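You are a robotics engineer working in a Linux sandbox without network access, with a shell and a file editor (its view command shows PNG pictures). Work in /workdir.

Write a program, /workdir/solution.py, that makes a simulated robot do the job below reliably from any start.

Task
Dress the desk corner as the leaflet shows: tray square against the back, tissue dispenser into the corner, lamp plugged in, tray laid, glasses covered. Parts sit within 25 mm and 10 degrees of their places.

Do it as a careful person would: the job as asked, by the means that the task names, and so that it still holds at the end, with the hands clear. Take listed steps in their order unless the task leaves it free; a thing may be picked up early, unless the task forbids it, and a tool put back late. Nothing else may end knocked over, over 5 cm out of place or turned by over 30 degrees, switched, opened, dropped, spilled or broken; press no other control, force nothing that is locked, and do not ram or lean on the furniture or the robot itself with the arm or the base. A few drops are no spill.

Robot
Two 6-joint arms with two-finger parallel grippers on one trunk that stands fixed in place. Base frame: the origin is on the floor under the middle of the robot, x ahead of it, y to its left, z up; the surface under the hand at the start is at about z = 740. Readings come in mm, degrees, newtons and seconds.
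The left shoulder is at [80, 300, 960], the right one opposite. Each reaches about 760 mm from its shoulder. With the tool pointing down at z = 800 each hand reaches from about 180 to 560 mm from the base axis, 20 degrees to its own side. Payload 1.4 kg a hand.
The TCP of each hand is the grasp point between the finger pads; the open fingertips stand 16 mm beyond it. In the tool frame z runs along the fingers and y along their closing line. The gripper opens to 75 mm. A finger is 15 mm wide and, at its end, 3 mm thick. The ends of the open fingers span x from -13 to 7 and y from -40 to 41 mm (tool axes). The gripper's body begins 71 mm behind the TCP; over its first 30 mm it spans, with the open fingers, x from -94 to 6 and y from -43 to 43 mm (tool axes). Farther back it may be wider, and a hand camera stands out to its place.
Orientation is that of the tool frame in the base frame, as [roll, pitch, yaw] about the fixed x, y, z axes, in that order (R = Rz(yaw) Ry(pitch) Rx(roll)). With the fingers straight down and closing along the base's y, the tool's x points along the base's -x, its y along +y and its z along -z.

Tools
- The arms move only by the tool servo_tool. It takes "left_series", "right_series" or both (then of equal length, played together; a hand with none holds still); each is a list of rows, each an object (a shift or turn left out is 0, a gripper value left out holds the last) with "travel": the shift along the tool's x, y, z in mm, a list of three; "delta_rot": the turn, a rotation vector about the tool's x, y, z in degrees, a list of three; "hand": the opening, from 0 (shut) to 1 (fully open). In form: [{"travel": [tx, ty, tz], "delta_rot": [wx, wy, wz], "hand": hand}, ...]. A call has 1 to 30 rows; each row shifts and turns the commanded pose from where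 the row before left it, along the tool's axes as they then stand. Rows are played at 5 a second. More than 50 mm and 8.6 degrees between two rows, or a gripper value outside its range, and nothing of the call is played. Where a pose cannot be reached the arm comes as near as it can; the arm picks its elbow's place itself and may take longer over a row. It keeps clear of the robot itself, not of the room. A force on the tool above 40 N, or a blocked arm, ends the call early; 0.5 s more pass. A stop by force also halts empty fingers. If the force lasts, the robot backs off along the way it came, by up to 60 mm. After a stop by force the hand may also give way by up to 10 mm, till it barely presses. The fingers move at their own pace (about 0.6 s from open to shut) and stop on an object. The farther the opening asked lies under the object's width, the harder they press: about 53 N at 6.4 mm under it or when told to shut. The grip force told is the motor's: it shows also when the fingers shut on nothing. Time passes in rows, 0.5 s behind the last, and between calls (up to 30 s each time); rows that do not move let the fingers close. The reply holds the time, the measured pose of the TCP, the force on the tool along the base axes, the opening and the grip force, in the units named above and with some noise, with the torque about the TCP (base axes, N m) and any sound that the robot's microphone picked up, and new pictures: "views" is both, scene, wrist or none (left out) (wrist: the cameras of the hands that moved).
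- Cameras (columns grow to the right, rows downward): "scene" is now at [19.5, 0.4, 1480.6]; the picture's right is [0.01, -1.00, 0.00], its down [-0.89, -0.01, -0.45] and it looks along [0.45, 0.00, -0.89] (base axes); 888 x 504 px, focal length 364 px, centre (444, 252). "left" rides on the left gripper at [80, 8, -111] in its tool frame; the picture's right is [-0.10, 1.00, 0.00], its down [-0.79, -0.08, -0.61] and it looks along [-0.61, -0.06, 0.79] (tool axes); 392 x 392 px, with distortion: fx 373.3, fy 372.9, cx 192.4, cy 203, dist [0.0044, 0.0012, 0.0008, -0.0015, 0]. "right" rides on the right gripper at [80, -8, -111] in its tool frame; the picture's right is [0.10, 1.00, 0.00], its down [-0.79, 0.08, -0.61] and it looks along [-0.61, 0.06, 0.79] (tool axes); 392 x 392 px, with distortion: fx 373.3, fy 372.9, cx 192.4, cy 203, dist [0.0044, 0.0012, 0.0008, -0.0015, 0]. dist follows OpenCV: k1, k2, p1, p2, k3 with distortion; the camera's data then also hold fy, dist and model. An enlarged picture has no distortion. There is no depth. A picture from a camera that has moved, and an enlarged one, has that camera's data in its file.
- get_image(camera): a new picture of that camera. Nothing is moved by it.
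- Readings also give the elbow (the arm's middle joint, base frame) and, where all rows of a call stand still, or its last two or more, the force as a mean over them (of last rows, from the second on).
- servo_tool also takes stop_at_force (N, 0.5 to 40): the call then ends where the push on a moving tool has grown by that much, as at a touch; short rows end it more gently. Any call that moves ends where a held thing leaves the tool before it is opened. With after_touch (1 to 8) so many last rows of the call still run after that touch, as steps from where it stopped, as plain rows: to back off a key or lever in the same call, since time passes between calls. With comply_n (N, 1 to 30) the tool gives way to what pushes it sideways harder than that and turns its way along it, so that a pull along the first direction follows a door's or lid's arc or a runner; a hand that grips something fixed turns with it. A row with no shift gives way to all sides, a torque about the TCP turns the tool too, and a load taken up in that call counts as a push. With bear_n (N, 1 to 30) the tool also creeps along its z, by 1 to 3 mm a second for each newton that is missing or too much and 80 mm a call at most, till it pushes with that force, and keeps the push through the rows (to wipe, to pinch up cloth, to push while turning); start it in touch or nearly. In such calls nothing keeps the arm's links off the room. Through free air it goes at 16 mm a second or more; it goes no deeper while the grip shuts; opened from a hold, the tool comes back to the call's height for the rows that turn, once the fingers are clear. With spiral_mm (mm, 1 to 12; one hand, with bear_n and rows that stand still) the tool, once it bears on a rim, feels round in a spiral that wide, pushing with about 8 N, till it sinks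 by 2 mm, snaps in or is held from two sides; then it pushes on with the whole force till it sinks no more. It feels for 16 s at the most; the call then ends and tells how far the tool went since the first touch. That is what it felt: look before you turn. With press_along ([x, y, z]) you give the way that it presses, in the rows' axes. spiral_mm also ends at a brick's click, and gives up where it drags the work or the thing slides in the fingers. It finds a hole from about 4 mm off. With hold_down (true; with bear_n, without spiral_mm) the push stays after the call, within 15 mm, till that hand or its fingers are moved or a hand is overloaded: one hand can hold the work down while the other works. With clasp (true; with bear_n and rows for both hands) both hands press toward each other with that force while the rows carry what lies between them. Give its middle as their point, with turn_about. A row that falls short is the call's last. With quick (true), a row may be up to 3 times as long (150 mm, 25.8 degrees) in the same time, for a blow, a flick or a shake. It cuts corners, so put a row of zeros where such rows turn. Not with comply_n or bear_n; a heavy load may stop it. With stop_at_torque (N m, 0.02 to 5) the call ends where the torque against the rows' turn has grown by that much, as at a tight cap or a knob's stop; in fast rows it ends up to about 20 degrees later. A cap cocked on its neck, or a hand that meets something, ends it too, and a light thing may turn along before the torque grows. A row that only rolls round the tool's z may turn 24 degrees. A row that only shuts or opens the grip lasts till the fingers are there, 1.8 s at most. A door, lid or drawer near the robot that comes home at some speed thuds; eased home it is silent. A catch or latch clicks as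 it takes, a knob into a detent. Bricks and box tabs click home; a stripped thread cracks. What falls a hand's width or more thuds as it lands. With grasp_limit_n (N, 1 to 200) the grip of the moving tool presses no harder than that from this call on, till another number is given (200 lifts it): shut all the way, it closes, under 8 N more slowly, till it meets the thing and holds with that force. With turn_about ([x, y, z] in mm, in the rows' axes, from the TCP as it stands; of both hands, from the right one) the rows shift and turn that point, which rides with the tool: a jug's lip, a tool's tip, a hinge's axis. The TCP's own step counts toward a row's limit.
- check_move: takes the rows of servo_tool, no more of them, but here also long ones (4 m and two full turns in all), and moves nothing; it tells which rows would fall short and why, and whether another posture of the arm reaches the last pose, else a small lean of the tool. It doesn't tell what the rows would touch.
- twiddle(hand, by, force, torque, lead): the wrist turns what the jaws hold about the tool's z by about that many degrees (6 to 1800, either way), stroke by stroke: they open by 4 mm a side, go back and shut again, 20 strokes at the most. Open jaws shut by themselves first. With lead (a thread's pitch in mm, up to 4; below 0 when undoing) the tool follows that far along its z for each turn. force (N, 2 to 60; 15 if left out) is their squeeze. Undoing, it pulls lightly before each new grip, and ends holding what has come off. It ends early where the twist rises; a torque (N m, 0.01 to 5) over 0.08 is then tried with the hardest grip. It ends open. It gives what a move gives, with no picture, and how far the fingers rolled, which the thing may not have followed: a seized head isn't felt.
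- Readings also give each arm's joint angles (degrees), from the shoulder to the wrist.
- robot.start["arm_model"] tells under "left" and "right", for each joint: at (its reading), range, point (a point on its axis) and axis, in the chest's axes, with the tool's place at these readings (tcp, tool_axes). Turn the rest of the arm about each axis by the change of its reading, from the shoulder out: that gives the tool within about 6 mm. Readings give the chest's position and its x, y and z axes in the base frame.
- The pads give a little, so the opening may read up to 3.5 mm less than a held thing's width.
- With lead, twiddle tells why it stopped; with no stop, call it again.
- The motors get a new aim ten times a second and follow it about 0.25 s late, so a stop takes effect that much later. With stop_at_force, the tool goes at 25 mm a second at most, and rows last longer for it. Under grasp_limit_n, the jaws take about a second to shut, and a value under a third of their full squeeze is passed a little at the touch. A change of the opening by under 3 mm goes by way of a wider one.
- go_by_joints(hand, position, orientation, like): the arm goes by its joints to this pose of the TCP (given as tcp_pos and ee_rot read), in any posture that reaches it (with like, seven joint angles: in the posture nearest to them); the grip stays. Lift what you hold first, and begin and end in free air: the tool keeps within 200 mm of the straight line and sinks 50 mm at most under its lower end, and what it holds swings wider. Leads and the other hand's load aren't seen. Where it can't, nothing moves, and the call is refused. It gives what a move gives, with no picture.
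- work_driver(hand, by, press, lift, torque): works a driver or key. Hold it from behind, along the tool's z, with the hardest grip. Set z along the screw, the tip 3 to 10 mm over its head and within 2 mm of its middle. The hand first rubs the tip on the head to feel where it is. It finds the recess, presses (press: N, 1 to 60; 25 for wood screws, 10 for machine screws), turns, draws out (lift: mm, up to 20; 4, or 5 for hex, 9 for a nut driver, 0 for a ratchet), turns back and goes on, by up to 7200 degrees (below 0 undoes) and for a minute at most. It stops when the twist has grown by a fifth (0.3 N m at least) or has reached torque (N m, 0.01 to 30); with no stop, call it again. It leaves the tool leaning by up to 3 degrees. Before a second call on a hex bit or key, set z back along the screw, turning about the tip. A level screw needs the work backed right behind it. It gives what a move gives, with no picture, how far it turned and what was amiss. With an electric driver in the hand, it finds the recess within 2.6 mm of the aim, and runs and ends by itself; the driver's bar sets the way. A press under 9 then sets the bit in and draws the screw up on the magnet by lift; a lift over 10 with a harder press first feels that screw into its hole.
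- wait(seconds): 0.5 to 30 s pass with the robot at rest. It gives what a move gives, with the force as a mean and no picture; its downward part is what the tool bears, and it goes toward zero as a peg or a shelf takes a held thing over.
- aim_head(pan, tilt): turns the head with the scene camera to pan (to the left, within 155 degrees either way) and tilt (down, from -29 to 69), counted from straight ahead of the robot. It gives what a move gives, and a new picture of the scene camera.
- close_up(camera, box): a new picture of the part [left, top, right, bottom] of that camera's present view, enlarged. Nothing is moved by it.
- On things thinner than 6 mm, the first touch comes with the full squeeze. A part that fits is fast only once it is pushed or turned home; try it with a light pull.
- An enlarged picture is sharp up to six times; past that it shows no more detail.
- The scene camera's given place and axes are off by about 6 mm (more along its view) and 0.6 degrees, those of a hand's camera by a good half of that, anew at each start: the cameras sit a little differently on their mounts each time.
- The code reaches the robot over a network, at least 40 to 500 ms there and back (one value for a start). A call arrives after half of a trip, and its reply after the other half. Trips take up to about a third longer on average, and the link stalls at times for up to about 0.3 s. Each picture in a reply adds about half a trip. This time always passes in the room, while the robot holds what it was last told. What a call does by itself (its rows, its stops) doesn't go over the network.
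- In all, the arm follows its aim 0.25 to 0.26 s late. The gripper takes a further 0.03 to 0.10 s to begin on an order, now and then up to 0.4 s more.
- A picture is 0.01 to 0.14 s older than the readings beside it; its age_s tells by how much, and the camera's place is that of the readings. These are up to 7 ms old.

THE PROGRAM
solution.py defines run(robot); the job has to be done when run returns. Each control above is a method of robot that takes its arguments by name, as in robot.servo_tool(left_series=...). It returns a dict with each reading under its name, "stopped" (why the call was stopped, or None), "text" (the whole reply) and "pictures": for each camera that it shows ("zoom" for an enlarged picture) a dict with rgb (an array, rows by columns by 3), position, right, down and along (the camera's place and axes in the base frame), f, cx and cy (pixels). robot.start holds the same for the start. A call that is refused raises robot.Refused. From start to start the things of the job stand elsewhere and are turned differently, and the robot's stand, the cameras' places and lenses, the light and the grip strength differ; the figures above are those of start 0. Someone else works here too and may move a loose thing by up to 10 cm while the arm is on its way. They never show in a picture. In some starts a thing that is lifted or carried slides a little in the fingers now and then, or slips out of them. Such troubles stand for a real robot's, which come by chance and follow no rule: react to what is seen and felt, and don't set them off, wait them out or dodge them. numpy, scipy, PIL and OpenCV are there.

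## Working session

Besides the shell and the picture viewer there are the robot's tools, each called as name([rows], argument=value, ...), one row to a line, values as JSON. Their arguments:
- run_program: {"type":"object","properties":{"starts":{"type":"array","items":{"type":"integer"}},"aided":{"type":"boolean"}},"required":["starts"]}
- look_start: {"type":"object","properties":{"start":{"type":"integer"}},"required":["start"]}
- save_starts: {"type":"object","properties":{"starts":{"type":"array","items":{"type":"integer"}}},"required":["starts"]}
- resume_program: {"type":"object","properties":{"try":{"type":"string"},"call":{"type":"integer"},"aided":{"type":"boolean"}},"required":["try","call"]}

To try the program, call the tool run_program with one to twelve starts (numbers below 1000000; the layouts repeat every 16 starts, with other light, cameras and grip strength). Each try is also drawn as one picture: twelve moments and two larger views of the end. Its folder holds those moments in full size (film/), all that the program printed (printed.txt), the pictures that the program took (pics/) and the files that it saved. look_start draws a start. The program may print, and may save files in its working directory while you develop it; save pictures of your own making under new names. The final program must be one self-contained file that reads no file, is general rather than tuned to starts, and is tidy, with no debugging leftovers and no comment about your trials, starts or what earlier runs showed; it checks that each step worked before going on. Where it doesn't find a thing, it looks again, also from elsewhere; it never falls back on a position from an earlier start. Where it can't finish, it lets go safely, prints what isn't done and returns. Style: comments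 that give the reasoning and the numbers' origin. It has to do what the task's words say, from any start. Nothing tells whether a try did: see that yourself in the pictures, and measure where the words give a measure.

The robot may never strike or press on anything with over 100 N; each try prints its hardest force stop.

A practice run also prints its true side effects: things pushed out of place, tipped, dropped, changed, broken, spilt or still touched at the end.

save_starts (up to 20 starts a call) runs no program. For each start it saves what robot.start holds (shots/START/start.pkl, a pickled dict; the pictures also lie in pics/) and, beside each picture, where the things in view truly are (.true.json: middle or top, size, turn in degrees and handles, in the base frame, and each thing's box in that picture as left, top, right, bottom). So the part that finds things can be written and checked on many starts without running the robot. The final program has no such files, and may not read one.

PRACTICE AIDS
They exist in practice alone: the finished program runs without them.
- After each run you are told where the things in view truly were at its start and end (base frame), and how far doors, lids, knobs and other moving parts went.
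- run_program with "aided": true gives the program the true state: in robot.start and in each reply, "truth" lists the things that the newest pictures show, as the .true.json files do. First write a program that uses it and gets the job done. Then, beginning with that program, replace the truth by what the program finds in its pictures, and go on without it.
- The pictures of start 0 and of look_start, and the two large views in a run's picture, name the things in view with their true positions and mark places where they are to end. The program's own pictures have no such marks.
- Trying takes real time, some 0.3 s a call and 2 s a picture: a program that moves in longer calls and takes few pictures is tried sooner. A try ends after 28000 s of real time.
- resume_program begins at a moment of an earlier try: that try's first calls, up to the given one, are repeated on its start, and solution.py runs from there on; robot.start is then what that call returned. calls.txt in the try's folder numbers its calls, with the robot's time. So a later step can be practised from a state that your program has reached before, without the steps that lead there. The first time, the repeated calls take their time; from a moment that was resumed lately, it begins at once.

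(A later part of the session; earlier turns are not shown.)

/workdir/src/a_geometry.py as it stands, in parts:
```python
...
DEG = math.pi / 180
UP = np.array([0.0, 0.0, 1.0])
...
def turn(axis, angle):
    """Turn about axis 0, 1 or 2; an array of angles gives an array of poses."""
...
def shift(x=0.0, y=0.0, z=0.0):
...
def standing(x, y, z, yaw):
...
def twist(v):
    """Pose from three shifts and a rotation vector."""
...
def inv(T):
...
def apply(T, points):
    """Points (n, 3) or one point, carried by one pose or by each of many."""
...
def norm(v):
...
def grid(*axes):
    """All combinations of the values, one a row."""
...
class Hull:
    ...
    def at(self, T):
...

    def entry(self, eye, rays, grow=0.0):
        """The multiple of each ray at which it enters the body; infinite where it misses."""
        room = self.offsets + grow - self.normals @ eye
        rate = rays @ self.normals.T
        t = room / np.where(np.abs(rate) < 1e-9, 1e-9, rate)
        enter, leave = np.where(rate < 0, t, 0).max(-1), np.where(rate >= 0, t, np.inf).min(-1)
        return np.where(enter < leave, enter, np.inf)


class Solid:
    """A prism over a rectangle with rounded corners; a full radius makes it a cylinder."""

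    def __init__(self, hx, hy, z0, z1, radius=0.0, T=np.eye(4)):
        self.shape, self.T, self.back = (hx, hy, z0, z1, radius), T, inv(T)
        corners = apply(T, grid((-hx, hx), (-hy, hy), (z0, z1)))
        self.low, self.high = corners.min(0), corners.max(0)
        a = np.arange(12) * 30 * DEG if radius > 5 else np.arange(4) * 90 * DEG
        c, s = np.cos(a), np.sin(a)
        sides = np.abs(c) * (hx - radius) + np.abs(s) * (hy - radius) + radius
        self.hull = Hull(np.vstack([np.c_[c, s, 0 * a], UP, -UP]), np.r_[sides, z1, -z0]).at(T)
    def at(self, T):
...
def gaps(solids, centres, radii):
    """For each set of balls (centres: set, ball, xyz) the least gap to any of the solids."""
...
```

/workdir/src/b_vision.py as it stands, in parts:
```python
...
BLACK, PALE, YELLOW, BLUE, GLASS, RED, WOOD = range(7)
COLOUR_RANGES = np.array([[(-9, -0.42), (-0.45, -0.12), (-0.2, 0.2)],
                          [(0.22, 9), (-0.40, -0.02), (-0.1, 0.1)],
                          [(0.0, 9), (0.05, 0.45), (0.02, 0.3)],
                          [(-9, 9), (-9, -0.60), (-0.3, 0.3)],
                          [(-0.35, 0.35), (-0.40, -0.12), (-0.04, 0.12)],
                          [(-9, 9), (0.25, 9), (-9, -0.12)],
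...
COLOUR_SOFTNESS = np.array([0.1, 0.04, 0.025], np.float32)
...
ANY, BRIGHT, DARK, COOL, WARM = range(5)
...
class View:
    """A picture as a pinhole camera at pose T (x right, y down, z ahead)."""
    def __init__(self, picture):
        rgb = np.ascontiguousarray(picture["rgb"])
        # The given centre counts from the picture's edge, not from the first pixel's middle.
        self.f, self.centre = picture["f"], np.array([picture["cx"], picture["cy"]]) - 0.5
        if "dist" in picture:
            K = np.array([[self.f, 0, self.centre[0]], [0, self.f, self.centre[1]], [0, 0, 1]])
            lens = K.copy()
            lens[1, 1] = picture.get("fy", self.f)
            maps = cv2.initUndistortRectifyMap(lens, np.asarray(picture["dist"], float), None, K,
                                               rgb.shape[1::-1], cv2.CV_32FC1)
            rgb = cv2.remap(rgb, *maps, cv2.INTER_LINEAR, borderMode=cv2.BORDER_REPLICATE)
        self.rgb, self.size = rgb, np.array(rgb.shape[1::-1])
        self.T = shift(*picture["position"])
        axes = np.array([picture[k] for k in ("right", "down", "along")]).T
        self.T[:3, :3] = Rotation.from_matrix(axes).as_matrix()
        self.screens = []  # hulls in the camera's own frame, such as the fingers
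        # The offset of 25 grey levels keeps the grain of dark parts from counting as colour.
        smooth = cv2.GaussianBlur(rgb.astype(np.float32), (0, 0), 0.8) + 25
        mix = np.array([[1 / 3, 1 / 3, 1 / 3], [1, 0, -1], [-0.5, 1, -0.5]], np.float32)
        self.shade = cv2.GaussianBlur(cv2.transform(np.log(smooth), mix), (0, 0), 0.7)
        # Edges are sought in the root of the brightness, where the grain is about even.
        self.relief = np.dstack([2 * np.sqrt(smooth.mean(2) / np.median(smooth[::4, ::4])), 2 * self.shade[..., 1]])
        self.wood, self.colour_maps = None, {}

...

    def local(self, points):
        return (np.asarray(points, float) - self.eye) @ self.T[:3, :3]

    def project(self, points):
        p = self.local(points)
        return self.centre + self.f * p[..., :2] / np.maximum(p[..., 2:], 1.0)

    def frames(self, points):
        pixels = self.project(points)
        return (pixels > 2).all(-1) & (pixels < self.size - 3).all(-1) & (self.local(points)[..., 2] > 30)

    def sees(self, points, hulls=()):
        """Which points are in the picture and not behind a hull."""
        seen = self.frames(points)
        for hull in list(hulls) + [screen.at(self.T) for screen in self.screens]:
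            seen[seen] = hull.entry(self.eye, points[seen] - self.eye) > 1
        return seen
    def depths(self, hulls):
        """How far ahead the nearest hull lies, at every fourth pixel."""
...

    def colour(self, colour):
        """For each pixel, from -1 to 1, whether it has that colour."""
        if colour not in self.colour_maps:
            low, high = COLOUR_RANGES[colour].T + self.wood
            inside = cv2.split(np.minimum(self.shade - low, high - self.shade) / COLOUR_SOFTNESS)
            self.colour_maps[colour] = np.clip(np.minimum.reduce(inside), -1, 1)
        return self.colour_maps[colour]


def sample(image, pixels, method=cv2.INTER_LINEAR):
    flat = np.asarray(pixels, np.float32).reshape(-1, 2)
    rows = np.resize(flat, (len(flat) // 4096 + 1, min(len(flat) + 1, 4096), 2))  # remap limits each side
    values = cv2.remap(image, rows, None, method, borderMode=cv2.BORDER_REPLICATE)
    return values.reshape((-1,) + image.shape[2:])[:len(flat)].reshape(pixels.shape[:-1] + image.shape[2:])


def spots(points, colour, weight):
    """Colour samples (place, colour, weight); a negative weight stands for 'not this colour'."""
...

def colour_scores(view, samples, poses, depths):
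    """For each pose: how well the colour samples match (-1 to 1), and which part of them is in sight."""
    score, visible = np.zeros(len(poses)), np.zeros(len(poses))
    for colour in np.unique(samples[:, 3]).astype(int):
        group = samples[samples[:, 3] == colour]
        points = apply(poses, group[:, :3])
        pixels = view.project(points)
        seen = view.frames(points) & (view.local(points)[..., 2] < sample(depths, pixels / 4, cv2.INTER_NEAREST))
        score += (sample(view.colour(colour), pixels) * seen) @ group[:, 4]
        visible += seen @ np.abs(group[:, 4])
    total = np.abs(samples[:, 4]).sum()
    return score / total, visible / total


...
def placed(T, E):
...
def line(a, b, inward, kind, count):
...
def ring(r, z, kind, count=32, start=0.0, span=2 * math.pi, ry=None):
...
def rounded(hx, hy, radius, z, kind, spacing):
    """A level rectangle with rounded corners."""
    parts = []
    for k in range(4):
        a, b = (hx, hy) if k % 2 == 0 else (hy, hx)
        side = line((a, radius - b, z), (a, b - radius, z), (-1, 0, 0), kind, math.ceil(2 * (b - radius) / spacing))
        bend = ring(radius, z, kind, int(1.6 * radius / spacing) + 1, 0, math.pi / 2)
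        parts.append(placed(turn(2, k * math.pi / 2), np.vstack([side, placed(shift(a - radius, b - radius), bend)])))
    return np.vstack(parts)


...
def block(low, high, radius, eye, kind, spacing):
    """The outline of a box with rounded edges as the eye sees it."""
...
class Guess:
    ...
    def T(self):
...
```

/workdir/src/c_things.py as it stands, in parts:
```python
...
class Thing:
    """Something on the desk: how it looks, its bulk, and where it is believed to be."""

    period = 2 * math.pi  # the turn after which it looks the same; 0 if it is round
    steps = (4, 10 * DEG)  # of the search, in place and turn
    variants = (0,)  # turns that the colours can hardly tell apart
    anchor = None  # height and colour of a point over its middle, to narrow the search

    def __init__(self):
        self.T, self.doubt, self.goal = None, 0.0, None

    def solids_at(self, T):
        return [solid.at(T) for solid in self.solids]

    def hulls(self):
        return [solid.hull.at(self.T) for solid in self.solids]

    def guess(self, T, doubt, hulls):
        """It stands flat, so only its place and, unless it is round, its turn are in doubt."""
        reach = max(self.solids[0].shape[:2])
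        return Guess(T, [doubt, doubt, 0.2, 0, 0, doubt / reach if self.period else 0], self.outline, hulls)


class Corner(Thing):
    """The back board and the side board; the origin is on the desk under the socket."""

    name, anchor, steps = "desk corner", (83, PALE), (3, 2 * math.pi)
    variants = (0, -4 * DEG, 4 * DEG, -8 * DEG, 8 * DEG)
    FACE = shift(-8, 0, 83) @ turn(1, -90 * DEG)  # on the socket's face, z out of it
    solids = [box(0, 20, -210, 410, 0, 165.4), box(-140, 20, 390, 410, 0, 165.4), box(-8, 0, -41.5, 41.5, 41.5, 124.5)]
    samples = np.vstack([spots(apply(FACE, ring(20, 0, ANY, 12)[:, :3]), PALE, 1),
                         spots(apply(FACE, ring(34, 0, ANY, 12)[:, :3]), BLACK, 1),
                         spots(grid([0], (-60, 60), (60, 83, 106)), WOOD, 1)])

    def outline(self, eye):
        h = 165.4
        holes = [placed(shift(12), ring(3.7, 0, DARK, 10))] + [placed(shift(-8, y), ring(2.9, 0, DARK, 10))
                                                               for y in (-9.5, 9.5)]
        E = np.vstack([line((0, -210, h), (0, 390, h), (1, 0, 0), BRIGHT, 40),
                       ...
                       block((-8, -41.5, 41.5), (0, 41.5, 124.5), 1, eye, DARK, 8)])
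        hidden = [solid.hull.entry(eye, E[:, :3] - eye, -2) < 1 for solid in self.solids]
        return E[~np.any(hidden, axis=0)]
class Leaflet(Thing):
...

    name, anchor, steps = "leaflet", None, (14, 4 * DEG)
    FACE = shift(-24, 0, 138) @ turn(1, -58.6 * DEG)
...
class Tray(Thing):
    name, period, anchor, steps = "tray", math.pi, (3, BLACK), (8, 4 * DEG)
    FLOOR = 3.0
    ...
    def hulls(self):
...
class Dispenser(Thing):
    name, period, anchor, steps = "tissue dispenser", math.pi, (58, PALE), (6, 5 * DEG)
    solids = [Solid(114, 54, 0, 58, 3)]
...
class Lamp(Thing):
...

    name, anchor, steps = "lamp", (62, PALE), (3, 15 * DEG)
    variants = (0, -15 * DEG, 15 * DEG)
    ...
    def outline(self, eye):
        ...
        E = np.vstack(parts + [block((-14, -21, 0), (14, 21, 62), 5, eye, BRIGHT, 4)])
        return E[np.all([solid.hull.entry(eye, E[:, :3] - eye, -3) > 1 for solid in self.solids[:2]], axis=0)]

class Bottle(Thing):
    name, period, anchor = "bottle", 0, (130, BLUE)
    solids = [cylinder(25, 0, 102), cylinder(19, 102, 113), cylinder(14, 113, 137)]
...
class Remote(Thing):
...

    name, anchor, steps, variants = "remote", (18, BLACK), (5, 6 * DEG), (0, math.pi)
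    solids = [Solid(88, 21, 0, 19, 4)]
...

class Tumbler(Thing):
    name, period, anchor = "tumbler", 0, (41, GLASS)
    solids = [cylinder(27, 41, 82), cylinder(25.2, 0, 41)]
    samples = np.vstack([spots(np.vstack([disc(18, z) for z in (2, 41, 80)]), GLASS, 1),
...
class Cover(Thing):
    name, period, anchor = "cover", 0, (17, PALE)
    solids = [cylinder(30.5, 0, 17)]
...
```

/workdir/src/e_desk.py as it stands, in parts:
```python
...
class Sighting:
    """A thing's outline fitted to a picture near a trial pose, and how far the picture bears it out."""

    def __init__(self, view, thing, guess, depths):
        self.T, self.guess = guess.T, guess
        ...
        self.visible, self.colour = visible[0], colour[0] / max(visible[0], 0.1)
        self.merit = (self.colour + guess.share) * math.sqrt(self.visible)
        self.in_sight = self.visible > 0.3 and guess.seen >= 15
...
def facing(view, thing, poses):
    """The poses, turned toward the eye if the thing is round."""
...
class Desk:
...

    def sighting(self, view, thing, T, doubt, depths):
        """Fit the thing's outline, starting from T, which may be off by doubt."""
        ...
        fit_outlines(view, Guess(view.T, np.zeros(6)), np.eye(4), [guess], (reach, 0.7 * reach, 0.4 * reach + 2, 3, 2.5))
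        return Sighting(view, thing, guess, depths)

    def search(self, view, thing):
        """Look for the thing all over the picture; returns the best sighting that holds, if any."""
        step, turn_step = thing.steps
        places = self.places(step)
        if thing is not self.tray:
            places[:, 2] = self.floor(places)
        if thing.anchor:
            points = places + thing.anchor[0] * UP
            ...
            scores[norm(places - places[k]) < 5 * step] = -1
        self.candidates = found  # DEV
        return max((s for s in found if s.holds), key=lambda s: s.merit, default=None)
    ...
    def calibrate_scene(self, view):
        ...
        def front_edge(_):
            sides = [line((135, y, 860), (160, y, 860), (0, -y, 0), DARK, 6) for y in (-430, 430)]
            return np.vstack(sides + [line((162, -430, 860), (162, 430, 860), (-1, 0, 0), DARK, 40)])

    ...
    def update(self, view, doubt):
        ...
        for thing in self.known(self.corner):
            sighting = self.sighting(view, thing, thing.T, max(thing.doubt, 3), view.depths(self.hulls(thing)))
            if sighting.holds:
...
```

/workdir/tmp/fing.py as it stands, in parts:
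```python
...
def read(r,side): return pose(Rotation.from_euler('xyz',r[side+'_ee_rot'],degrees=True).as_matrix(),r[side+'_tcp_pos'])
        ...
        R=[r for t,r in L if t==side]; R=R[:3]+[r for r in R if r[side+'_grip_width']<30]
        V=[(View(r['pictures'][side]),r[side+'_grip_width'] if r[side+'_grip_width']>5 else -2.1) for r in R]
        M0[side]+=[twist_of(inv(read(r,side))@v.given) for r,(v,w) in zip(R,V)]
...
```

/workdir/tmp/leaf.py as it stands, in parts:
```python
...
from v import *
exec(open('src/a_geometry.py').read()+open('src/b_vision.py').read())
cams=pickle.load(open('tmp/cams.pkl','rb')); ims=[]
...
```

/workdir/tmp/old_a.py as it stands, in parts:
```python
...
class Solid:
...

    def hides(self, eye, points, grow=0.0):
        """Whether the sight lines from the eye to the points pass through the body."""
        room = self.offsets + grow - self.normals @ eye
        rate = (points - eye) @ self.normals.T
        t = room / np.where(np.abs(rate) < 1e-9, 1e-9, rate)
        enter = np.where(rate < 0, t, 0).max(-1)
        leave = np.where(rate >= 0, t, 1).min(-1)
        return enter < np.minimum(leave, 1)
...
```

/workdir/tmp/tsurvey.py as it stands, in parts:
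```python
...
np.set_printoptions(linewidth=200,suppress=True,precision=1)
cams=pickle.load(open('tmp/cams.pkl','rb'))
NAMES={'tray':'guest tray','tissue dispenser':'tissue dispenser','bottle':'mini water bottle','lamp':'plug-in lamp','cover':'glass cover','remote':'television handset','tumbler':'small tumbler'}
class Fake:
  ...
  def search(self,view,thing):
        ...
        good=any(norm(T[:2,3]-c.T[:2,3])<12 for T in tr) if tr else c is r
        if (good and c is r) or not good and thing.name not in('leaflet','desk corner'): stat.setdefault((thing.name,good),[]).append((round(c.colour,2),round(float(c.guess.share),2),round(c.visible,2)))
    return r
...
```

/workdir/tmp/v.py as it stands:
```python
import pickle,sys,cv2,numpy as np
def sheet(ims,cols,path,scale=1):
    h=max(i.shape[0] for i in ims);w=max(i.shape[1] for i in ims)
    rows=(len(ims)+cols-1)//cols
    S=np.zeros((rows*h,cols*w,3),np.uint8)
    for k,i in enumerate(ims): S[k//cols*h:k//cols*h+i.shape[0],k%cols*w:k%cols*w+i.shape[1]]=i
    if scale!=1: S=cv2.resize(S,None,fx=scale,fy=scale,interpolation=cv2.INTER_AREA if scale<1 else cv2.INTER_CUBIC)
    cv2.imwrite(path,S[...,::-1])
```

View /workdir/tmp/a.png

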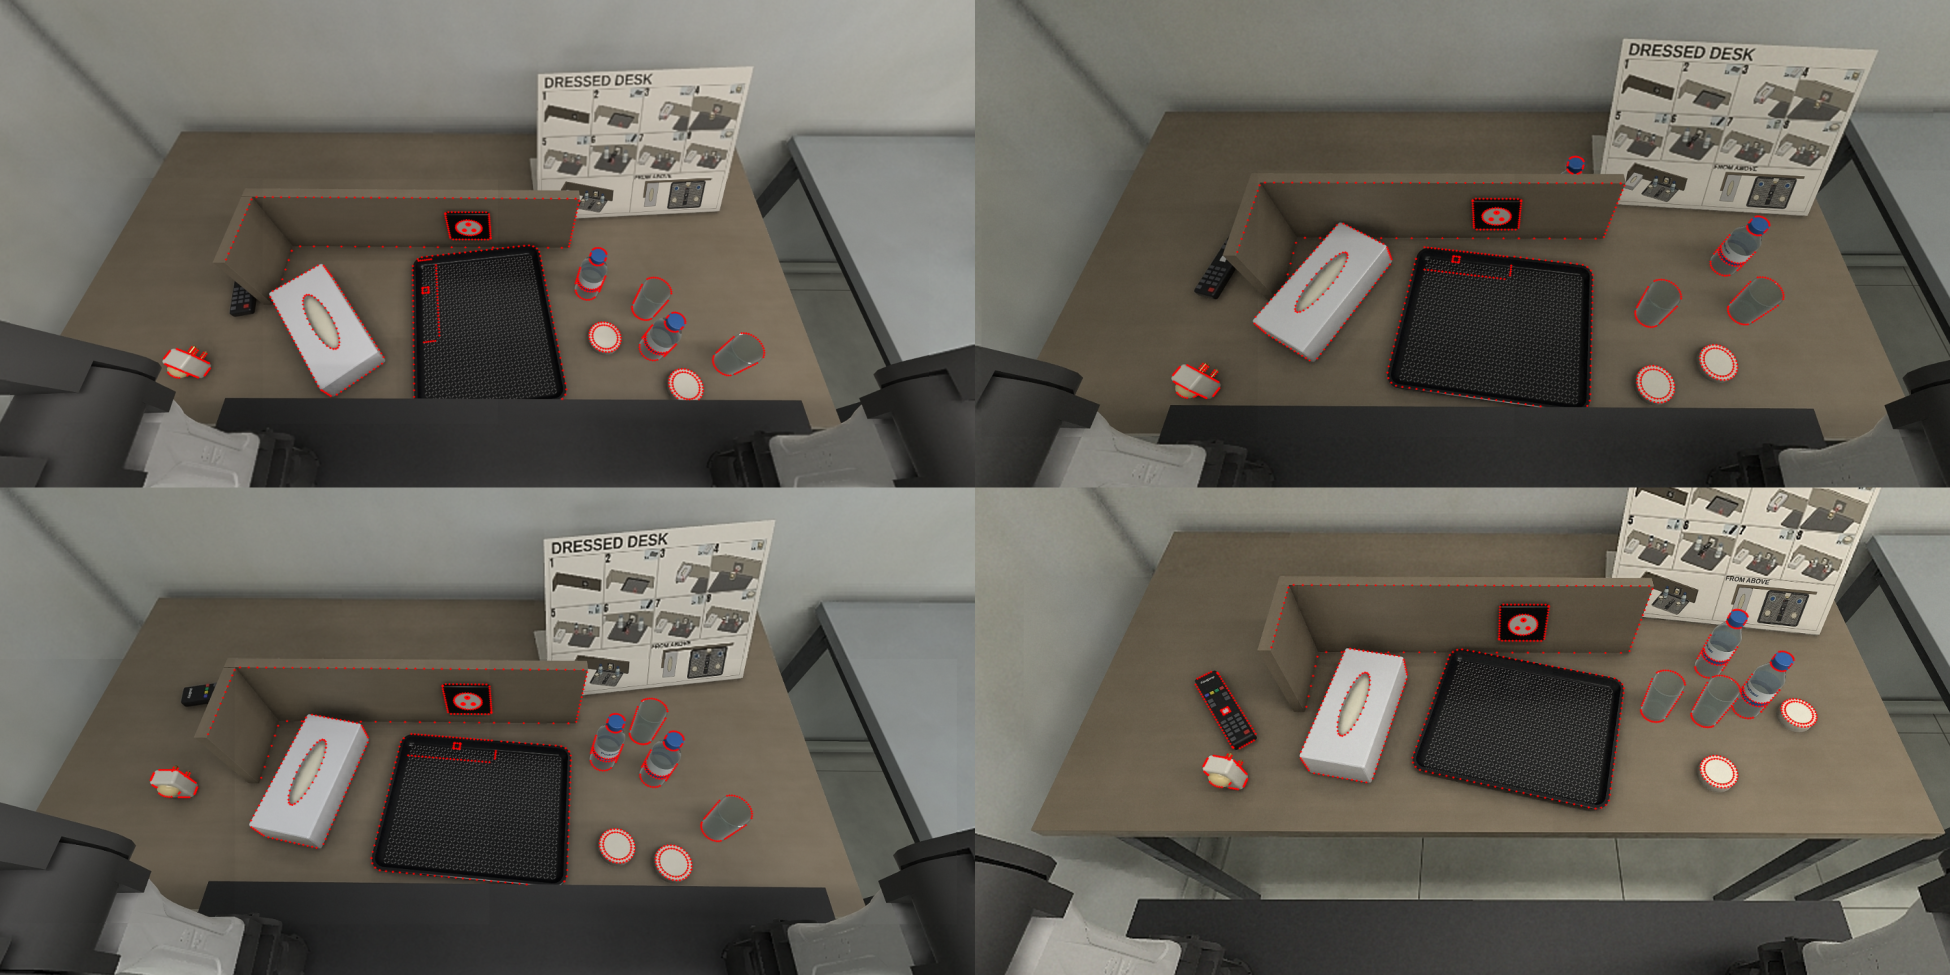

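```bash
cd /workdir && python3 -m cProfile -s tottime tmp/tsurvey.py 5 | head -34 | cut -c1-150; python3 - <<'E'
import sys,pickle;sys.path.insert(0,'tmp')
from tsurvey import *
ims=[]
for s in(5,10):
    L=pickle.load(open(f'data/log{s}.pkl','rb')); f=Fake(L); v=View(dict(f.p,rgb=f.big,f=f.p['f']*2,cx=f.p['cx']*2,cy=f.p['cy']*2)); v.T=v.T@twist(cams[s]['cam']); im=(v.rgb/255.)**.6*255; im=im.astype(np.uint8)
    for u in v.project(np.vstack([line((135, y, 860), (160, y, 860), (0, -y, 0), DARK, 6) for y in (-430, 430)]+[line((162, -430, 860), (162, 430, 860), (-1, 0, 0), DARK, 40)])[:,:3]): cv2.circle(im,(int(u[0]*16),int(u[1]*16)),20,(255,0,0),-1,cv2.LINE_AA,4)
    ims.append(im[620:900,200:1600])
sheet(ims,1,'tmp/b.png',1.2)
E
```

```text
5 34.4s [-0.6  5.6 -2.6] [ 0.2 -0.2 -0.5] [-2.2  5.5] NOLEAF tr-1,4,1 ti-5,4,1 bo-0,4 bo1,4 la-6,4,1 co-1,3 co0,3 re-8,5,1 tu1,3 tu2,4
('bottle', True) 2 0.87/0.98/1.00 0.95/0.99/1.00
('cover', False) 5 0.49/0.35/1.00 0.49/0.35/1.00 0.59/0.24/0.83 0.59/0.24/0.83 0.58/0.22/1.00
('cover', True) 2 0.83/1.00/1.00 0.94/1.00/1.00
('desk corner', True) 1 1.00/0.81/1.00
('lamp', False) 6 0.85/0.33/1.00 0.83/0.35/1.00 0.72/0.39/1.00 0.65/0.20/1.00 0.62/0.22/1.00
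('lamp', True) 1 1.00/0.99/1.00
('remote', False) 6 0.57/0.83/1.00 0.44/0.79/1.00 0.34/0.59/1.00 0.20/0.72/0.95 0.33/0.59/1.00
('remote', True) 1 0.70/0.95/0.87
('tissue dispenser', False) 3 0.44/0.38/1.00 0.42/0.36/1.00 0.58/0.18/0.96
('tissue dispenser', True) 1 0.77/1.00/1.00
('tray', False) 3 0.71/0.90/0.70 0.58/0.83/0.70 0.45/0.63/1.00
('tray', True) 1 1.00/0.84/0.90
('tumbler', False) 1 0.51/0.38/1.00
('tumbler', True) 2 0.89/1.00/1.00 0.93/1.00/1.00
         1830207 function calls (1815579 primitive calls) in 35.756 seconds

   Ordered by: internal time

   ncalls  tottime  percall  cumtime  percall filename:lineno(function)
    33213    9.771    0.000    9.771    0.000 {method 'reduce' of 'numpy.ufunc' objects}
     7769    7.957    0.001   15.303    0.002 <string>:115(entry)
     4854    4.152    0.001    4.170    0.001 <string>:230(local)
     2874    4.002    0.001    6.137    0.002 <string>:233(project)
     4444    1.609    0.000    1.630    0.000 <string>:63(apply)
     3234    1.132    0.000    1.132    0.000 {remap}
      299    0.915    0.003   15.650    0.052 <string>:279(colour_scores)
     1022    0.890    0.001    7.114    0.007 <string>:237(frames)
      534    0.441    0.001    0.589    0.001 <string>:257(colour)
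    42393    0.385    0.000    0.385    0.000 {built-in method numpy.asarray}
     3234    0.310    0.000    0.359    0.000 fromnumeric.py:1533(resize)
     7250    0.190    0.000    0.251    0.000 _index_tricks_impl.py:344(__getitem__)
    64/61    0.161    0.003    0.177    0.003 {built-in method _imp.create_dynamic}
      717    0.154    0.000    0.154    0.000 {method 'read' of '_io.BufferedReader' objects}
```

View /workdir/tmp/b.png

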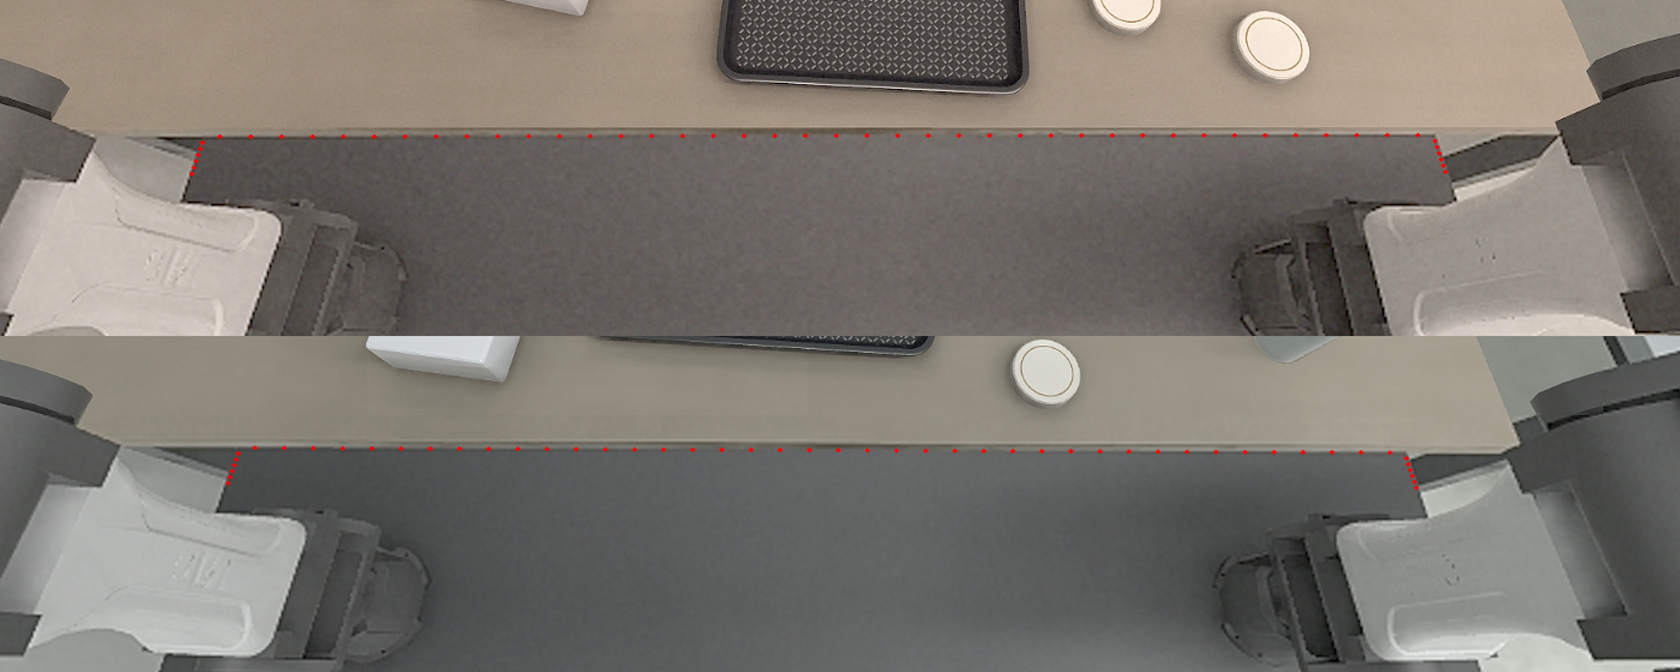

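```bash
cd /workdir && python3 - <<'E'
import sys,pickle;sys.path.insert(0,'tmp')
from fing import *
cams=pickle.load(open('tmp/cams.pkl','rb')); ims=[]
for s in(3,7,6,2,0):
    L=pickle.load(open(f'data/log{s}.pkl','rb')); T=[T for n,T in cams[s]['things'] if 'hand' in n][0]
    for t,r in L:
        if t=='tile':
            v=View(r['pictures']['zoom']); v.T=v.given@twist(cams[s]['cam'])
            if v.sees(apply(T,[(88,0,19),(-88,0,19)])).all():
                g=np.stack(np.meshgrid(np.arange(-100,100,.2),np.arange(30,-30,-.2),[19.]),-1)[:,:,0]
                ims.append(v.sample(v.rgb,v.project(apply(T,g))).astype(float)); break
im=(np.mean(ims,0)/255)**.7*255; im=im.astype(np.uint8)
for x in range(-90,100,10): cv2.putText(im,str(x),((x+100)*5-8,12),0,.35,(255,0,0)); im[14:24,(x+100)*5]=255
for y in range(-20,30,10): cv2.putText(im,str(y),(12,(30-y)*5+3),0,.35,(255,0,0)); im[(30-y)*5,:10]=255
L=pickle.load(open(f'data/log9.pkl','rb')); p=[r for t,r in L if t=='right']
sheet([im],1,'tmp/a.png')
E
```

```text
(no output)
```

View /workdir/tmp/a.png

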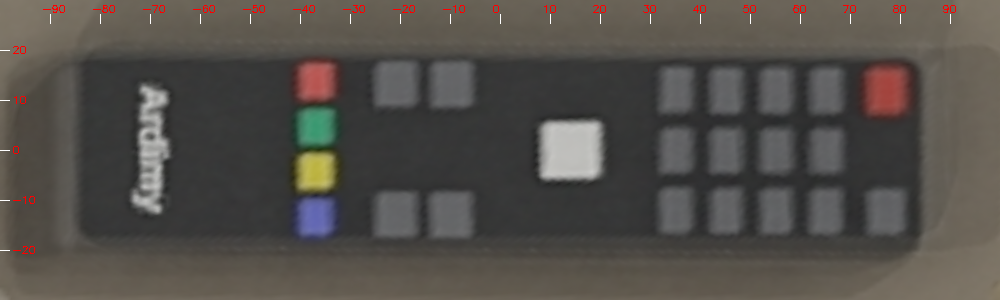

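```bash
cd /workdir && cat > tmp/ed.py <<'E'
def sub(path,*pairs):
    s=open(path).read()
    for a,b in zip(pairs[::2],pairs[1::2]):
        assert s.count(a)==1,(path,s.count(a),a[:70]); s=s.replace(a,b)
    open(path,'w').write(s)
def cut(path,start,end,new):
    s=open(path).read(); assert s.count(start)==1,(path,s.count(start),start); i=s.index(start); j=s.index(end,i+len(start)) if end else len(s)
    open(path,'w').write(s[:i]+new+s[j:])
E
python3 - <<'E'
import sys;sys.path.insert(0,'tmp')
from ed import *
cut('src/a_geometry.py','    def entry(self','\n\nclass Solid','''    def hides(self, eye, points, grow=0.0):
        """Whether the sight lines from the eye to the points pass through the body."""
        room = (self.offsets + grow - self.normals @ eye)[:, None]
        rate = self.normals @ (points - eye).T
        t = room / np.where(np.abs(rate) < 1e-9, 1e-9, rate)
        return np.where(rate < 0, t, 0).max(0) < np.where(rate >= 0, t, 1).min(0, initial=1)
''')
B='src/b_vision.py'
cut(B,'    def local(self, points)','    def colour(self','''    def local(self, points):
        return (np.asarray(points, float) - self.eye) @ self.T[:3, :3]

    def project(self, points):
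        p = self.local(points)
        return self.centre + self.f * p[..., :2] / np.maximum(p[..., 2:], 1.0)

    def sees(self, points, hulls=()):
        """Which points are in the picture and not behind a hull."""
        (u, v), (width, height) = self.project(points).T, self.size
        seen = (u > 2) & (u < width - 3) & (v > 2) & (v < height - 3) & (self.local(points)[:, 2] > 30)
        for hull in list(hulls) + [screen.at(self.T) for screen in self.screens]:
            seen[seen] = ~hull.hides(self.eye, points[seen])
        return seen

''')
cut(B,'def colour_scores','\n\n# ----','''def colour_scores(view, samples, poses):
    """For each pose, the weighted sum of how well the samples' colours match."""
    rows = (inv(view.T) @ poses)[:, :3].transpose(1, 0, 2).astype(np.float32, order="C")
    score = np.zeros(len(poses))
    for colour in np.unique(samples[:, 3]).astype(int):
        group = samples[samples[:, 3] == colour].astype(np.float32)
        x, y, z = rows @ np.c_[group[:, :3], np.ones(len(group), np.float32)].T
        scale = view.f / np.maximum(z, 1)
        pixels = np.stack([x * scale + float(view.centre[0]), y * scale + float(view.centre[1])], -1)
        score += sample(view.colour(colour), pixels, cv2.BORDER_CONSTANT) @ group[:, 4]
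    return score
''')
sub(B,'def sample(image, pixels, method=cv2.INTER_LINEAR):','def sample(image, pixels, border=cv2.BORDER_REPLICATE):','None, method, borderMode=cv2.BORDER_REPLICATE)\n    return','None, cv2.INTER_LINEAR, borderMode=border)\n    return',
'''            low, high = COLOUR_RANGES[colour].T + self.wood
            inside = cv2.split(np.minimum(self.shade - low, high - self.shade) / COLOUR_SOFTNESS)
''','''            inside = [np.minimum(shade - low, high - shade) / soft for shade, (low, high), soft in
                      zip(cv2.split(self.shade), COLOUR_RANGES[colour] + self.wood[:, None], COLOUR_SOFTNESS)]
''','np.sqrt(smooth.mean(2) / np.median(smooth[::4, ::4]))','np.sqrt(grey / np.median(grey[::4, ::4]))','        # Edges are sought in','        grey = cv2.transform(smooth, mix[:1])\n        # Edges are sought in')
C='src/c_things.py'
sub(C,'solid.hull.entry(eye, E[:, :3] - eye, -2) < 1','solid.hull.hides(eye, E[:, :3], -2)','E[np.all([solid.hull.entry(eye, E[:, :3] - eye, -3) > 1 for','E[~np.any([solid.hull.hides(eye, E[:, :3], -3) for',
'height and colour of a point over its middle, to narrow the search','a telling point on it and that point\'s colour, to narrow the search',
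'(83, PALE)','((-8, 0, 83), PALE)','(3, BLACK)','((0, 0, 3), BLACK)','(58, PALE)','((0, 0, 58), PALE)','(62, PALE)','((0, 0, 62), PALE)','(130, BLUE)','((0, 0, 130), BLUE)','(41, GLASS)','((0, 0, 41), GLASS)','(17, PALE)','((0, 0, 17), PALE)')
cut(C,'    name, anchor, steps, variants = "remote"','\n\nclass Tumbler','''    name, anchor, steps = "remote", ((14.4, 0, 19), PALE), (2.5, 4 * DEG)
    solids = [Solid(88, 21, 0, 19, 4)]
    # Its keys still tell it where it lies black on the black tray.
    samples = np.vstack([spots(grid((-80, -60, -50, 0, 14, 27), (-13, 13), [18]), BLACK, 1),
                         spots(rounded(104, 40, 0, 10, ANY, 30), BLACK, -0.4), spots((14.4, 0, 19), PALE, 0.5),
                         spots([(77.2, 12, 19), (-36.7, 13.8, 19)], RED, 0.8)])

    def outline(self, eye):
        keys = [placed(shift(x, y), rounded(hx, hy, 0, 19, kind, 4)) for x, y, hx, hy, kind in
                ((14.4, 0, 6.2, 5.8, BRIGHT), (77.2, 12, 4.3, 4.8, WARM), (-36.7, 13.8, 3.8, 3.8, WARM),
                 (-36.7, -4.4, 3.8, 3.8, WARM))]
        return np.vstack([block((-88, -21, 0), (88, 21, 18), 5, eye, DARK, 10)] + keys)
''')
sub('src/b_vision.py','''        bend = ring(radius, z, kind, int(1.6 * radius / spacing) + 1, 0, math.pi / 2)
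''','''        bend = ring(radius, z, kind, int(1.6 * radius / spacing) + 1, 0, math.pi / 2)[:None if radius else 0]
''')
D='src/e_desk.py'
cut(D,'    def __init__(self, view, thing, guess, depths)','        self.merit =','''    def __init__(self, view, thing, guess):
        self.T, self.guess = guess.T, guess
        poses = facing(view, thing, self.T[None])
        samples = thing.samples[view.sees(apply(poses[0], thing.samples[:, :3]), guess.hulls)]
        weight = np.abs(samples[:, 4]).sum()
        self.visible = weight / np.abs(thing.samples[:, 4]).sum()
        self.colour = colour_scores(view, samples, poses)[0] / max(weight, 0.1)
''')
sub(D,'def sighting(self, view, thing, T, doubt, depths)','def sighting(self, view, thing, T, doubt)','Sighting(view, thing, guess, depths)','Sighting(view, thing, guess)',', max(thing.doubt, 3), view.depths(self.hulls(thing)))',', max(thing.doubt, 3))',
'''            return np.vstack(sides + [line((162, -430, 860), (162, 430, 860), (-1, 0, 0), DARK, 40)])''',
'''            front = [line((162, -430, 860), (162, 430, 860), (-1, 0, 0), kind, 40) for kind in (DARK, COOL)]
            return np.vstack(sides + front)''')
cut(D,'        if thing.anchor:','        self.candidates','''        point, colour = thing.anchor
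        near = cv2.dilate(view.colour(colour), np.ones((3, 3)))
        places = places[sample(near, view.project(places + point[2] * UP), cv2.BORDER_CONSTANT) > 0]
        places = places[view.sees(places + point[2] * UP, self.hulls(thing))]
        places = places[gaps(self.solids(thing), places[:, None] + 12 * UP, 0) > 8]
        trials = [facing(view, thing, standing(*places.T, yaw) @ shift(-point[0], -point[1])) for yaw in thing.yaws]
        scores = np.array([colour_scores(view, thing.samples, poses) for poses in trials])
        which, scores, found = scores.argmax(0), scores.max(0) / np.abs(thing.samples[:, 4]).sum(), []
        while len(scores) and scores.max() > 0.1 and len(found) < 4 * len(thing.variants):
            k = scores.argmax()
            found += [self.sighting(view, thing, trials[which[k]][k] @ turn(2, variant), 2 * thing.step)
                      for variant in thing.variants]
            scores[norm(places - places[k]) < 5 * thing.step] = -1
''')
sub(D,'''        step, turn_step = thing.steps
        places = self.places(step)''','''        places = self.places(thing.step)''')
sub(C,'    steps = (4, 10 * DEG)  # of the search, in place and turn\n','    step, yaws = 4, [0]  # the spacing of the places that a search tries, and the turns\n',
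'''name, anchor, steps = "desk corner", ((-8, 0, 83), PALE), (3, 2 * math.pi)''','''name, anchor = "desk corner", ((-8, 0, 83), PALE)''',
'''name, anchor, steps = "leaflet", None, (14, 4 * DEG)''','''name, anchor = "leaflet", ((43, 0, 248), PALE)
    step, yaws = 7, np.arange(-30, 31, 2) * DEG  # it faces the reader''',
'''name, period, anchor, steps = "tray", math.pi, ((0, 0, 3), BLACK), (8, 4 * DEG)''','''name, period, anchor = "tray", math.pi, ((0, 0, 3), BLACK)
    step, yaws = 8, np.arange(0, 180, 4) * DEG''',
'''name, period, anchor, steps = "tissue dispenser", math.pi, ((0, 0, 58), PALE), (6, 5 * DEG)''','''name, period, anchor = "tissue dispenser", math.pi, ((0, 0, 58), PALE)
    step, yaws = 6, np.arange(0, 180, 5) * DEG''',
'''name, anchor, steps = "lamp", ((0, 0, 62), PALE), (3, 15 * DEG)''','''name, anchor = "lamp", ((0, 0, 62), PALE)
    step, yaws = 3, np.arange(0, 360, 15) * DEG''',
'''name, anchor, steps = "remote", ((14.4, 0, 19), PALE), (2.5, 4 * DEG)''','''name, anchor = "remote", ((14.4, 0, 19), PALE)
    step, yaws = 2.5, np.arange(0, 360, 4) * DEG''',
'''    anchor = None  # a telling''','''    anchor = (0, 0, 0), PALE  # a telling''',
'((43, 0, 248), PALE)','((-96, -150, 20), PALE)')
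sub('tmp/tsurvey.py',"if (good and c is r) or not good and thing.name not in('leaflet','desk corner')","if (good and c is r) or not good and thing.name not in('desk corner')")
E
python3 tmp/tsurvey.py 9 11 13 6 0 1 2 3 4 5 7 8 10 14
```

```text
9 8.8s [3.5 2.2 0.4] [ 0.2 -0.2  0.1] [ 0.4 -0.6] NOLEAF tr-1,-1,-0 ti0,-0,0 bo-0,-1 bo-0,-0 la1,0,-0 co-0,-0 co0,0 remote MISSING tu-0,-0 tu0,1
11 5.8s [-0.7  4.8 -1.3] [ 0.4  0.  -0. ] [1.3 0.2] NOLEAF tr2,0,-0 ti1,0,0 bo1,-1 bo2,-1 la1,0,1 co0,0 co-0,0 re2,1,0 tu1,-1 tu1,-1
13 8.5s [2.4 3.3 0.5] [ 0.2 -0.1  0.1] [ 0.4 -0.2] NOLEAF tr-0,0,0 ti1,-0,0 bo-0,-0 bo0,-0 la0,1,-0 co-0,0 co-0,1 remote MISSING tu-0,1 tu-0,0
6 6.6s [3.8 1.4 0.2] [ 0.1 -0.2  0. ] [ 0.6 -0.3] NOLEAF tr-0,-0,0 ti0,-0,0 bo0,-0 bo0,-0 la1,-0,-0 co-1,2 co-1,1 re1,1,0 tu0,-0 tu0,0
0 7.5s [-1.   4.1 -1.1] [ 0.4  0.1 -0. ] [1.1 0.3] NOLEAF tr2,0,0 ti1,1,0 bo2,-1 bo1,-1 la0,1,0 co0,0 co0,0 re1,0,0 tu1,-0 tu0,-0
1 8.6s [3.  2.6 0.6] [ 0.2 -0.2  0.1] [ 0.4 -0.4] NOLEAF tr-1,-1,0 ti0,-0,0 bo0,-0 bo0,-0 la0,1,1 co-0,0 co-1,1 remote MISSING tu-0,0 tu-0,-0
2 7.5s [-0.4  1.6 -0.5] [ 0.1  0.  -0. ] [ 1.1 -0.1] NOLEAF tr0,-1,0 ti0,-0,0 bo1,-1 bo1,-1 la1,0,0 co-0,-0 co-0,-0 re0,-0,0 tu1,-1 tu1,-1
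3 7.1s [ 2.7  1.2 -1.1] [ 0.1 -0.   0. ] [ 0.5 -2.4] NOLEAF tr2,-2,0 ti0,-2,0 bo0,-3 bo0,-3 la-0,-2,-0 co-1,-2 co-1,-2 re1,-2,-0 tu0,-3 tu0,-3
4 9.4s [ 0.8  3.6 -1.6] [ 0.3  0.1 -0. ] [ 0.9 -1. ] NOLEAF tr1,-1,0 ti0,-1,0 bo-0,-2 bo1,-2 la0,-1,0 co-0,-2 co0,-2 remote MISSING tu1,-2 tu2,-2
5 7.9s [-0.9  6.7 -1.9] [ 0.3  0.  -0.1] [-1.7  0.9] NOLEAF tr-1,0,0 ti-3,1,0 bo-2,0 bo-1,-0 la-2,1,0 co-3,1 co-3,1 re-3,1,0 tu-2,0 tu-1,-0
7 7.7s [ 1.   2.9 -0.4] [ 0.2 -0.1  0. ] [1.3 0.1] NOLEAF tr1,-0,0 ti1,0,0 bo0,-0 bo0,-0 la1,0,-0 co-0,0 co-0,1 re1,1,0 tu1,-0 tu1,-0
8 5.7s [ 2.5  0.3 -0.7] [ 0.1 -0.   0.1] [ 0.8 -2.4] NOLEAF tr1,-2,0 ti1,-2,-0 bo1,-3 bo1,-3 la-0,-2,-0 co-1,-2 co-1,-2 re1,-2,-0 tu-0,-2 tu0,-3
10 8.5s [ 3.5  1.1 -0.7] [ 0.1 -0.1  0. ] [ 0.5 -2.1] NOLEAF tr0,-2,0 ti0,-2,0 bo1,-3 bo0,-3 la0,-1,0 co-1,-2 co-1,-2 remote MISSING tu0,-2 tu-0,-2
14 5.7s [ 0.3  3.3 -1.2] [ 0.3 -0.   0. ] [ 1.4 -0.1] NOLEAF tr2,-0,0 ti1,1,0 bo1,-1 bo2,-2 la1,0,0 co0,0 co0,-0 re1,1,0 tu1,-1 tu1,-1
('bottle', False) 7 -0.17/0.28/1.00 -0.25/0.30/1.00 -0.31/0.34/1.00 -0.31/0.34/1.00 -0.29/0.31/1.00
('bottle', True) 28 0.79/0.99/1.00 0.81/0.99/1.00 0.82/0.99/1.00 0.86/0.97/1.00 0.87/0.98/1.00
('cover', False) 70 0.69/0.39/0.67 0.68/0.38/1.00 0.68/0.38/1.00 0.63/0.39/1.00 0.63/0.39/1.00
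('cover', True) 28 0.78/1.00/1.00 0.79/1.00/1.00 0.81/1.00/1.00 0.81/1.00/1.00 0.82/1.00/1.00
('desk corner', True) 14 0.97/0.77/1.00 0.95/0.82/1.00 1.00/0.80/1.00 1.00/0.81/1.00 1.00/0.82/1.00
('lamp', False) 90 0.95/0.41/1.00 0.95/0.40/1.00 0.97/0.37/1.00 0.91/0.40/1.00 0.94/0.37/1.00
('lamp', True) 14 0.79/0.82/0.90 1.00/0.85/1.00 1.00/0.93/0.97 1.00/0.93/0.99 1.00/0.96/1.00
('leaflet', False) 112 0.33/1.00/0.92 0.34/0.96/0.92 0.35/0.94/0.90 0.32/0.93/0.94 0.27/0.95/0.90
('remote', False) 19 0.10/0.33/0.81 -0.01/0.43/0.99 0.01/0.34/1.00 0.14/0.21/0.99 0.14/0.15/0.98
('remote', True) 9 1.00/0.81/1.00 1.00/0.82/1.00 1.00/0.91/0.55 0.95/0.99/0.72 1.00/0.95/1.00
('tissue dispenser', False) 38 0.52/0.64/0.84 0.64/0.47/0.90 0.65/0.38/0.83 0.64/0.38/0.81 0.68/0.31/0.92
('tissue dispenser', True) 14 0.69/1.00/1.00 0.69/1.00/1.00 0.75/1.00/1.00 0.76/1.00/1.00 0.77/1.00/0.97
('tray', False) 42 0.73/0.91/0.65 0.71/0.90/0.70 0.71/0.89/0.68 0.74/0.85/0.65 0.66/0.90/0.68
('tray', True) 14 1.00/0.75/0.96 1.00/0.75/0.97 1.00/0.75/0.96 1.00/0.77/0.87 1.00/0.78/0.97
('tumbler', False) 20 0.51/0.42/1.00 0.50/0.27/1.00 0.40/0.35/1.00 0.40/0.29/1.00 0.58/0.10/1.00
('tumbler', True) 28 0.79/0.87/1.00 0.80/1.00/0.93 0.88/1.00/1.00 0.88/1.00/1.00 0.89/1.00/1.00
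```

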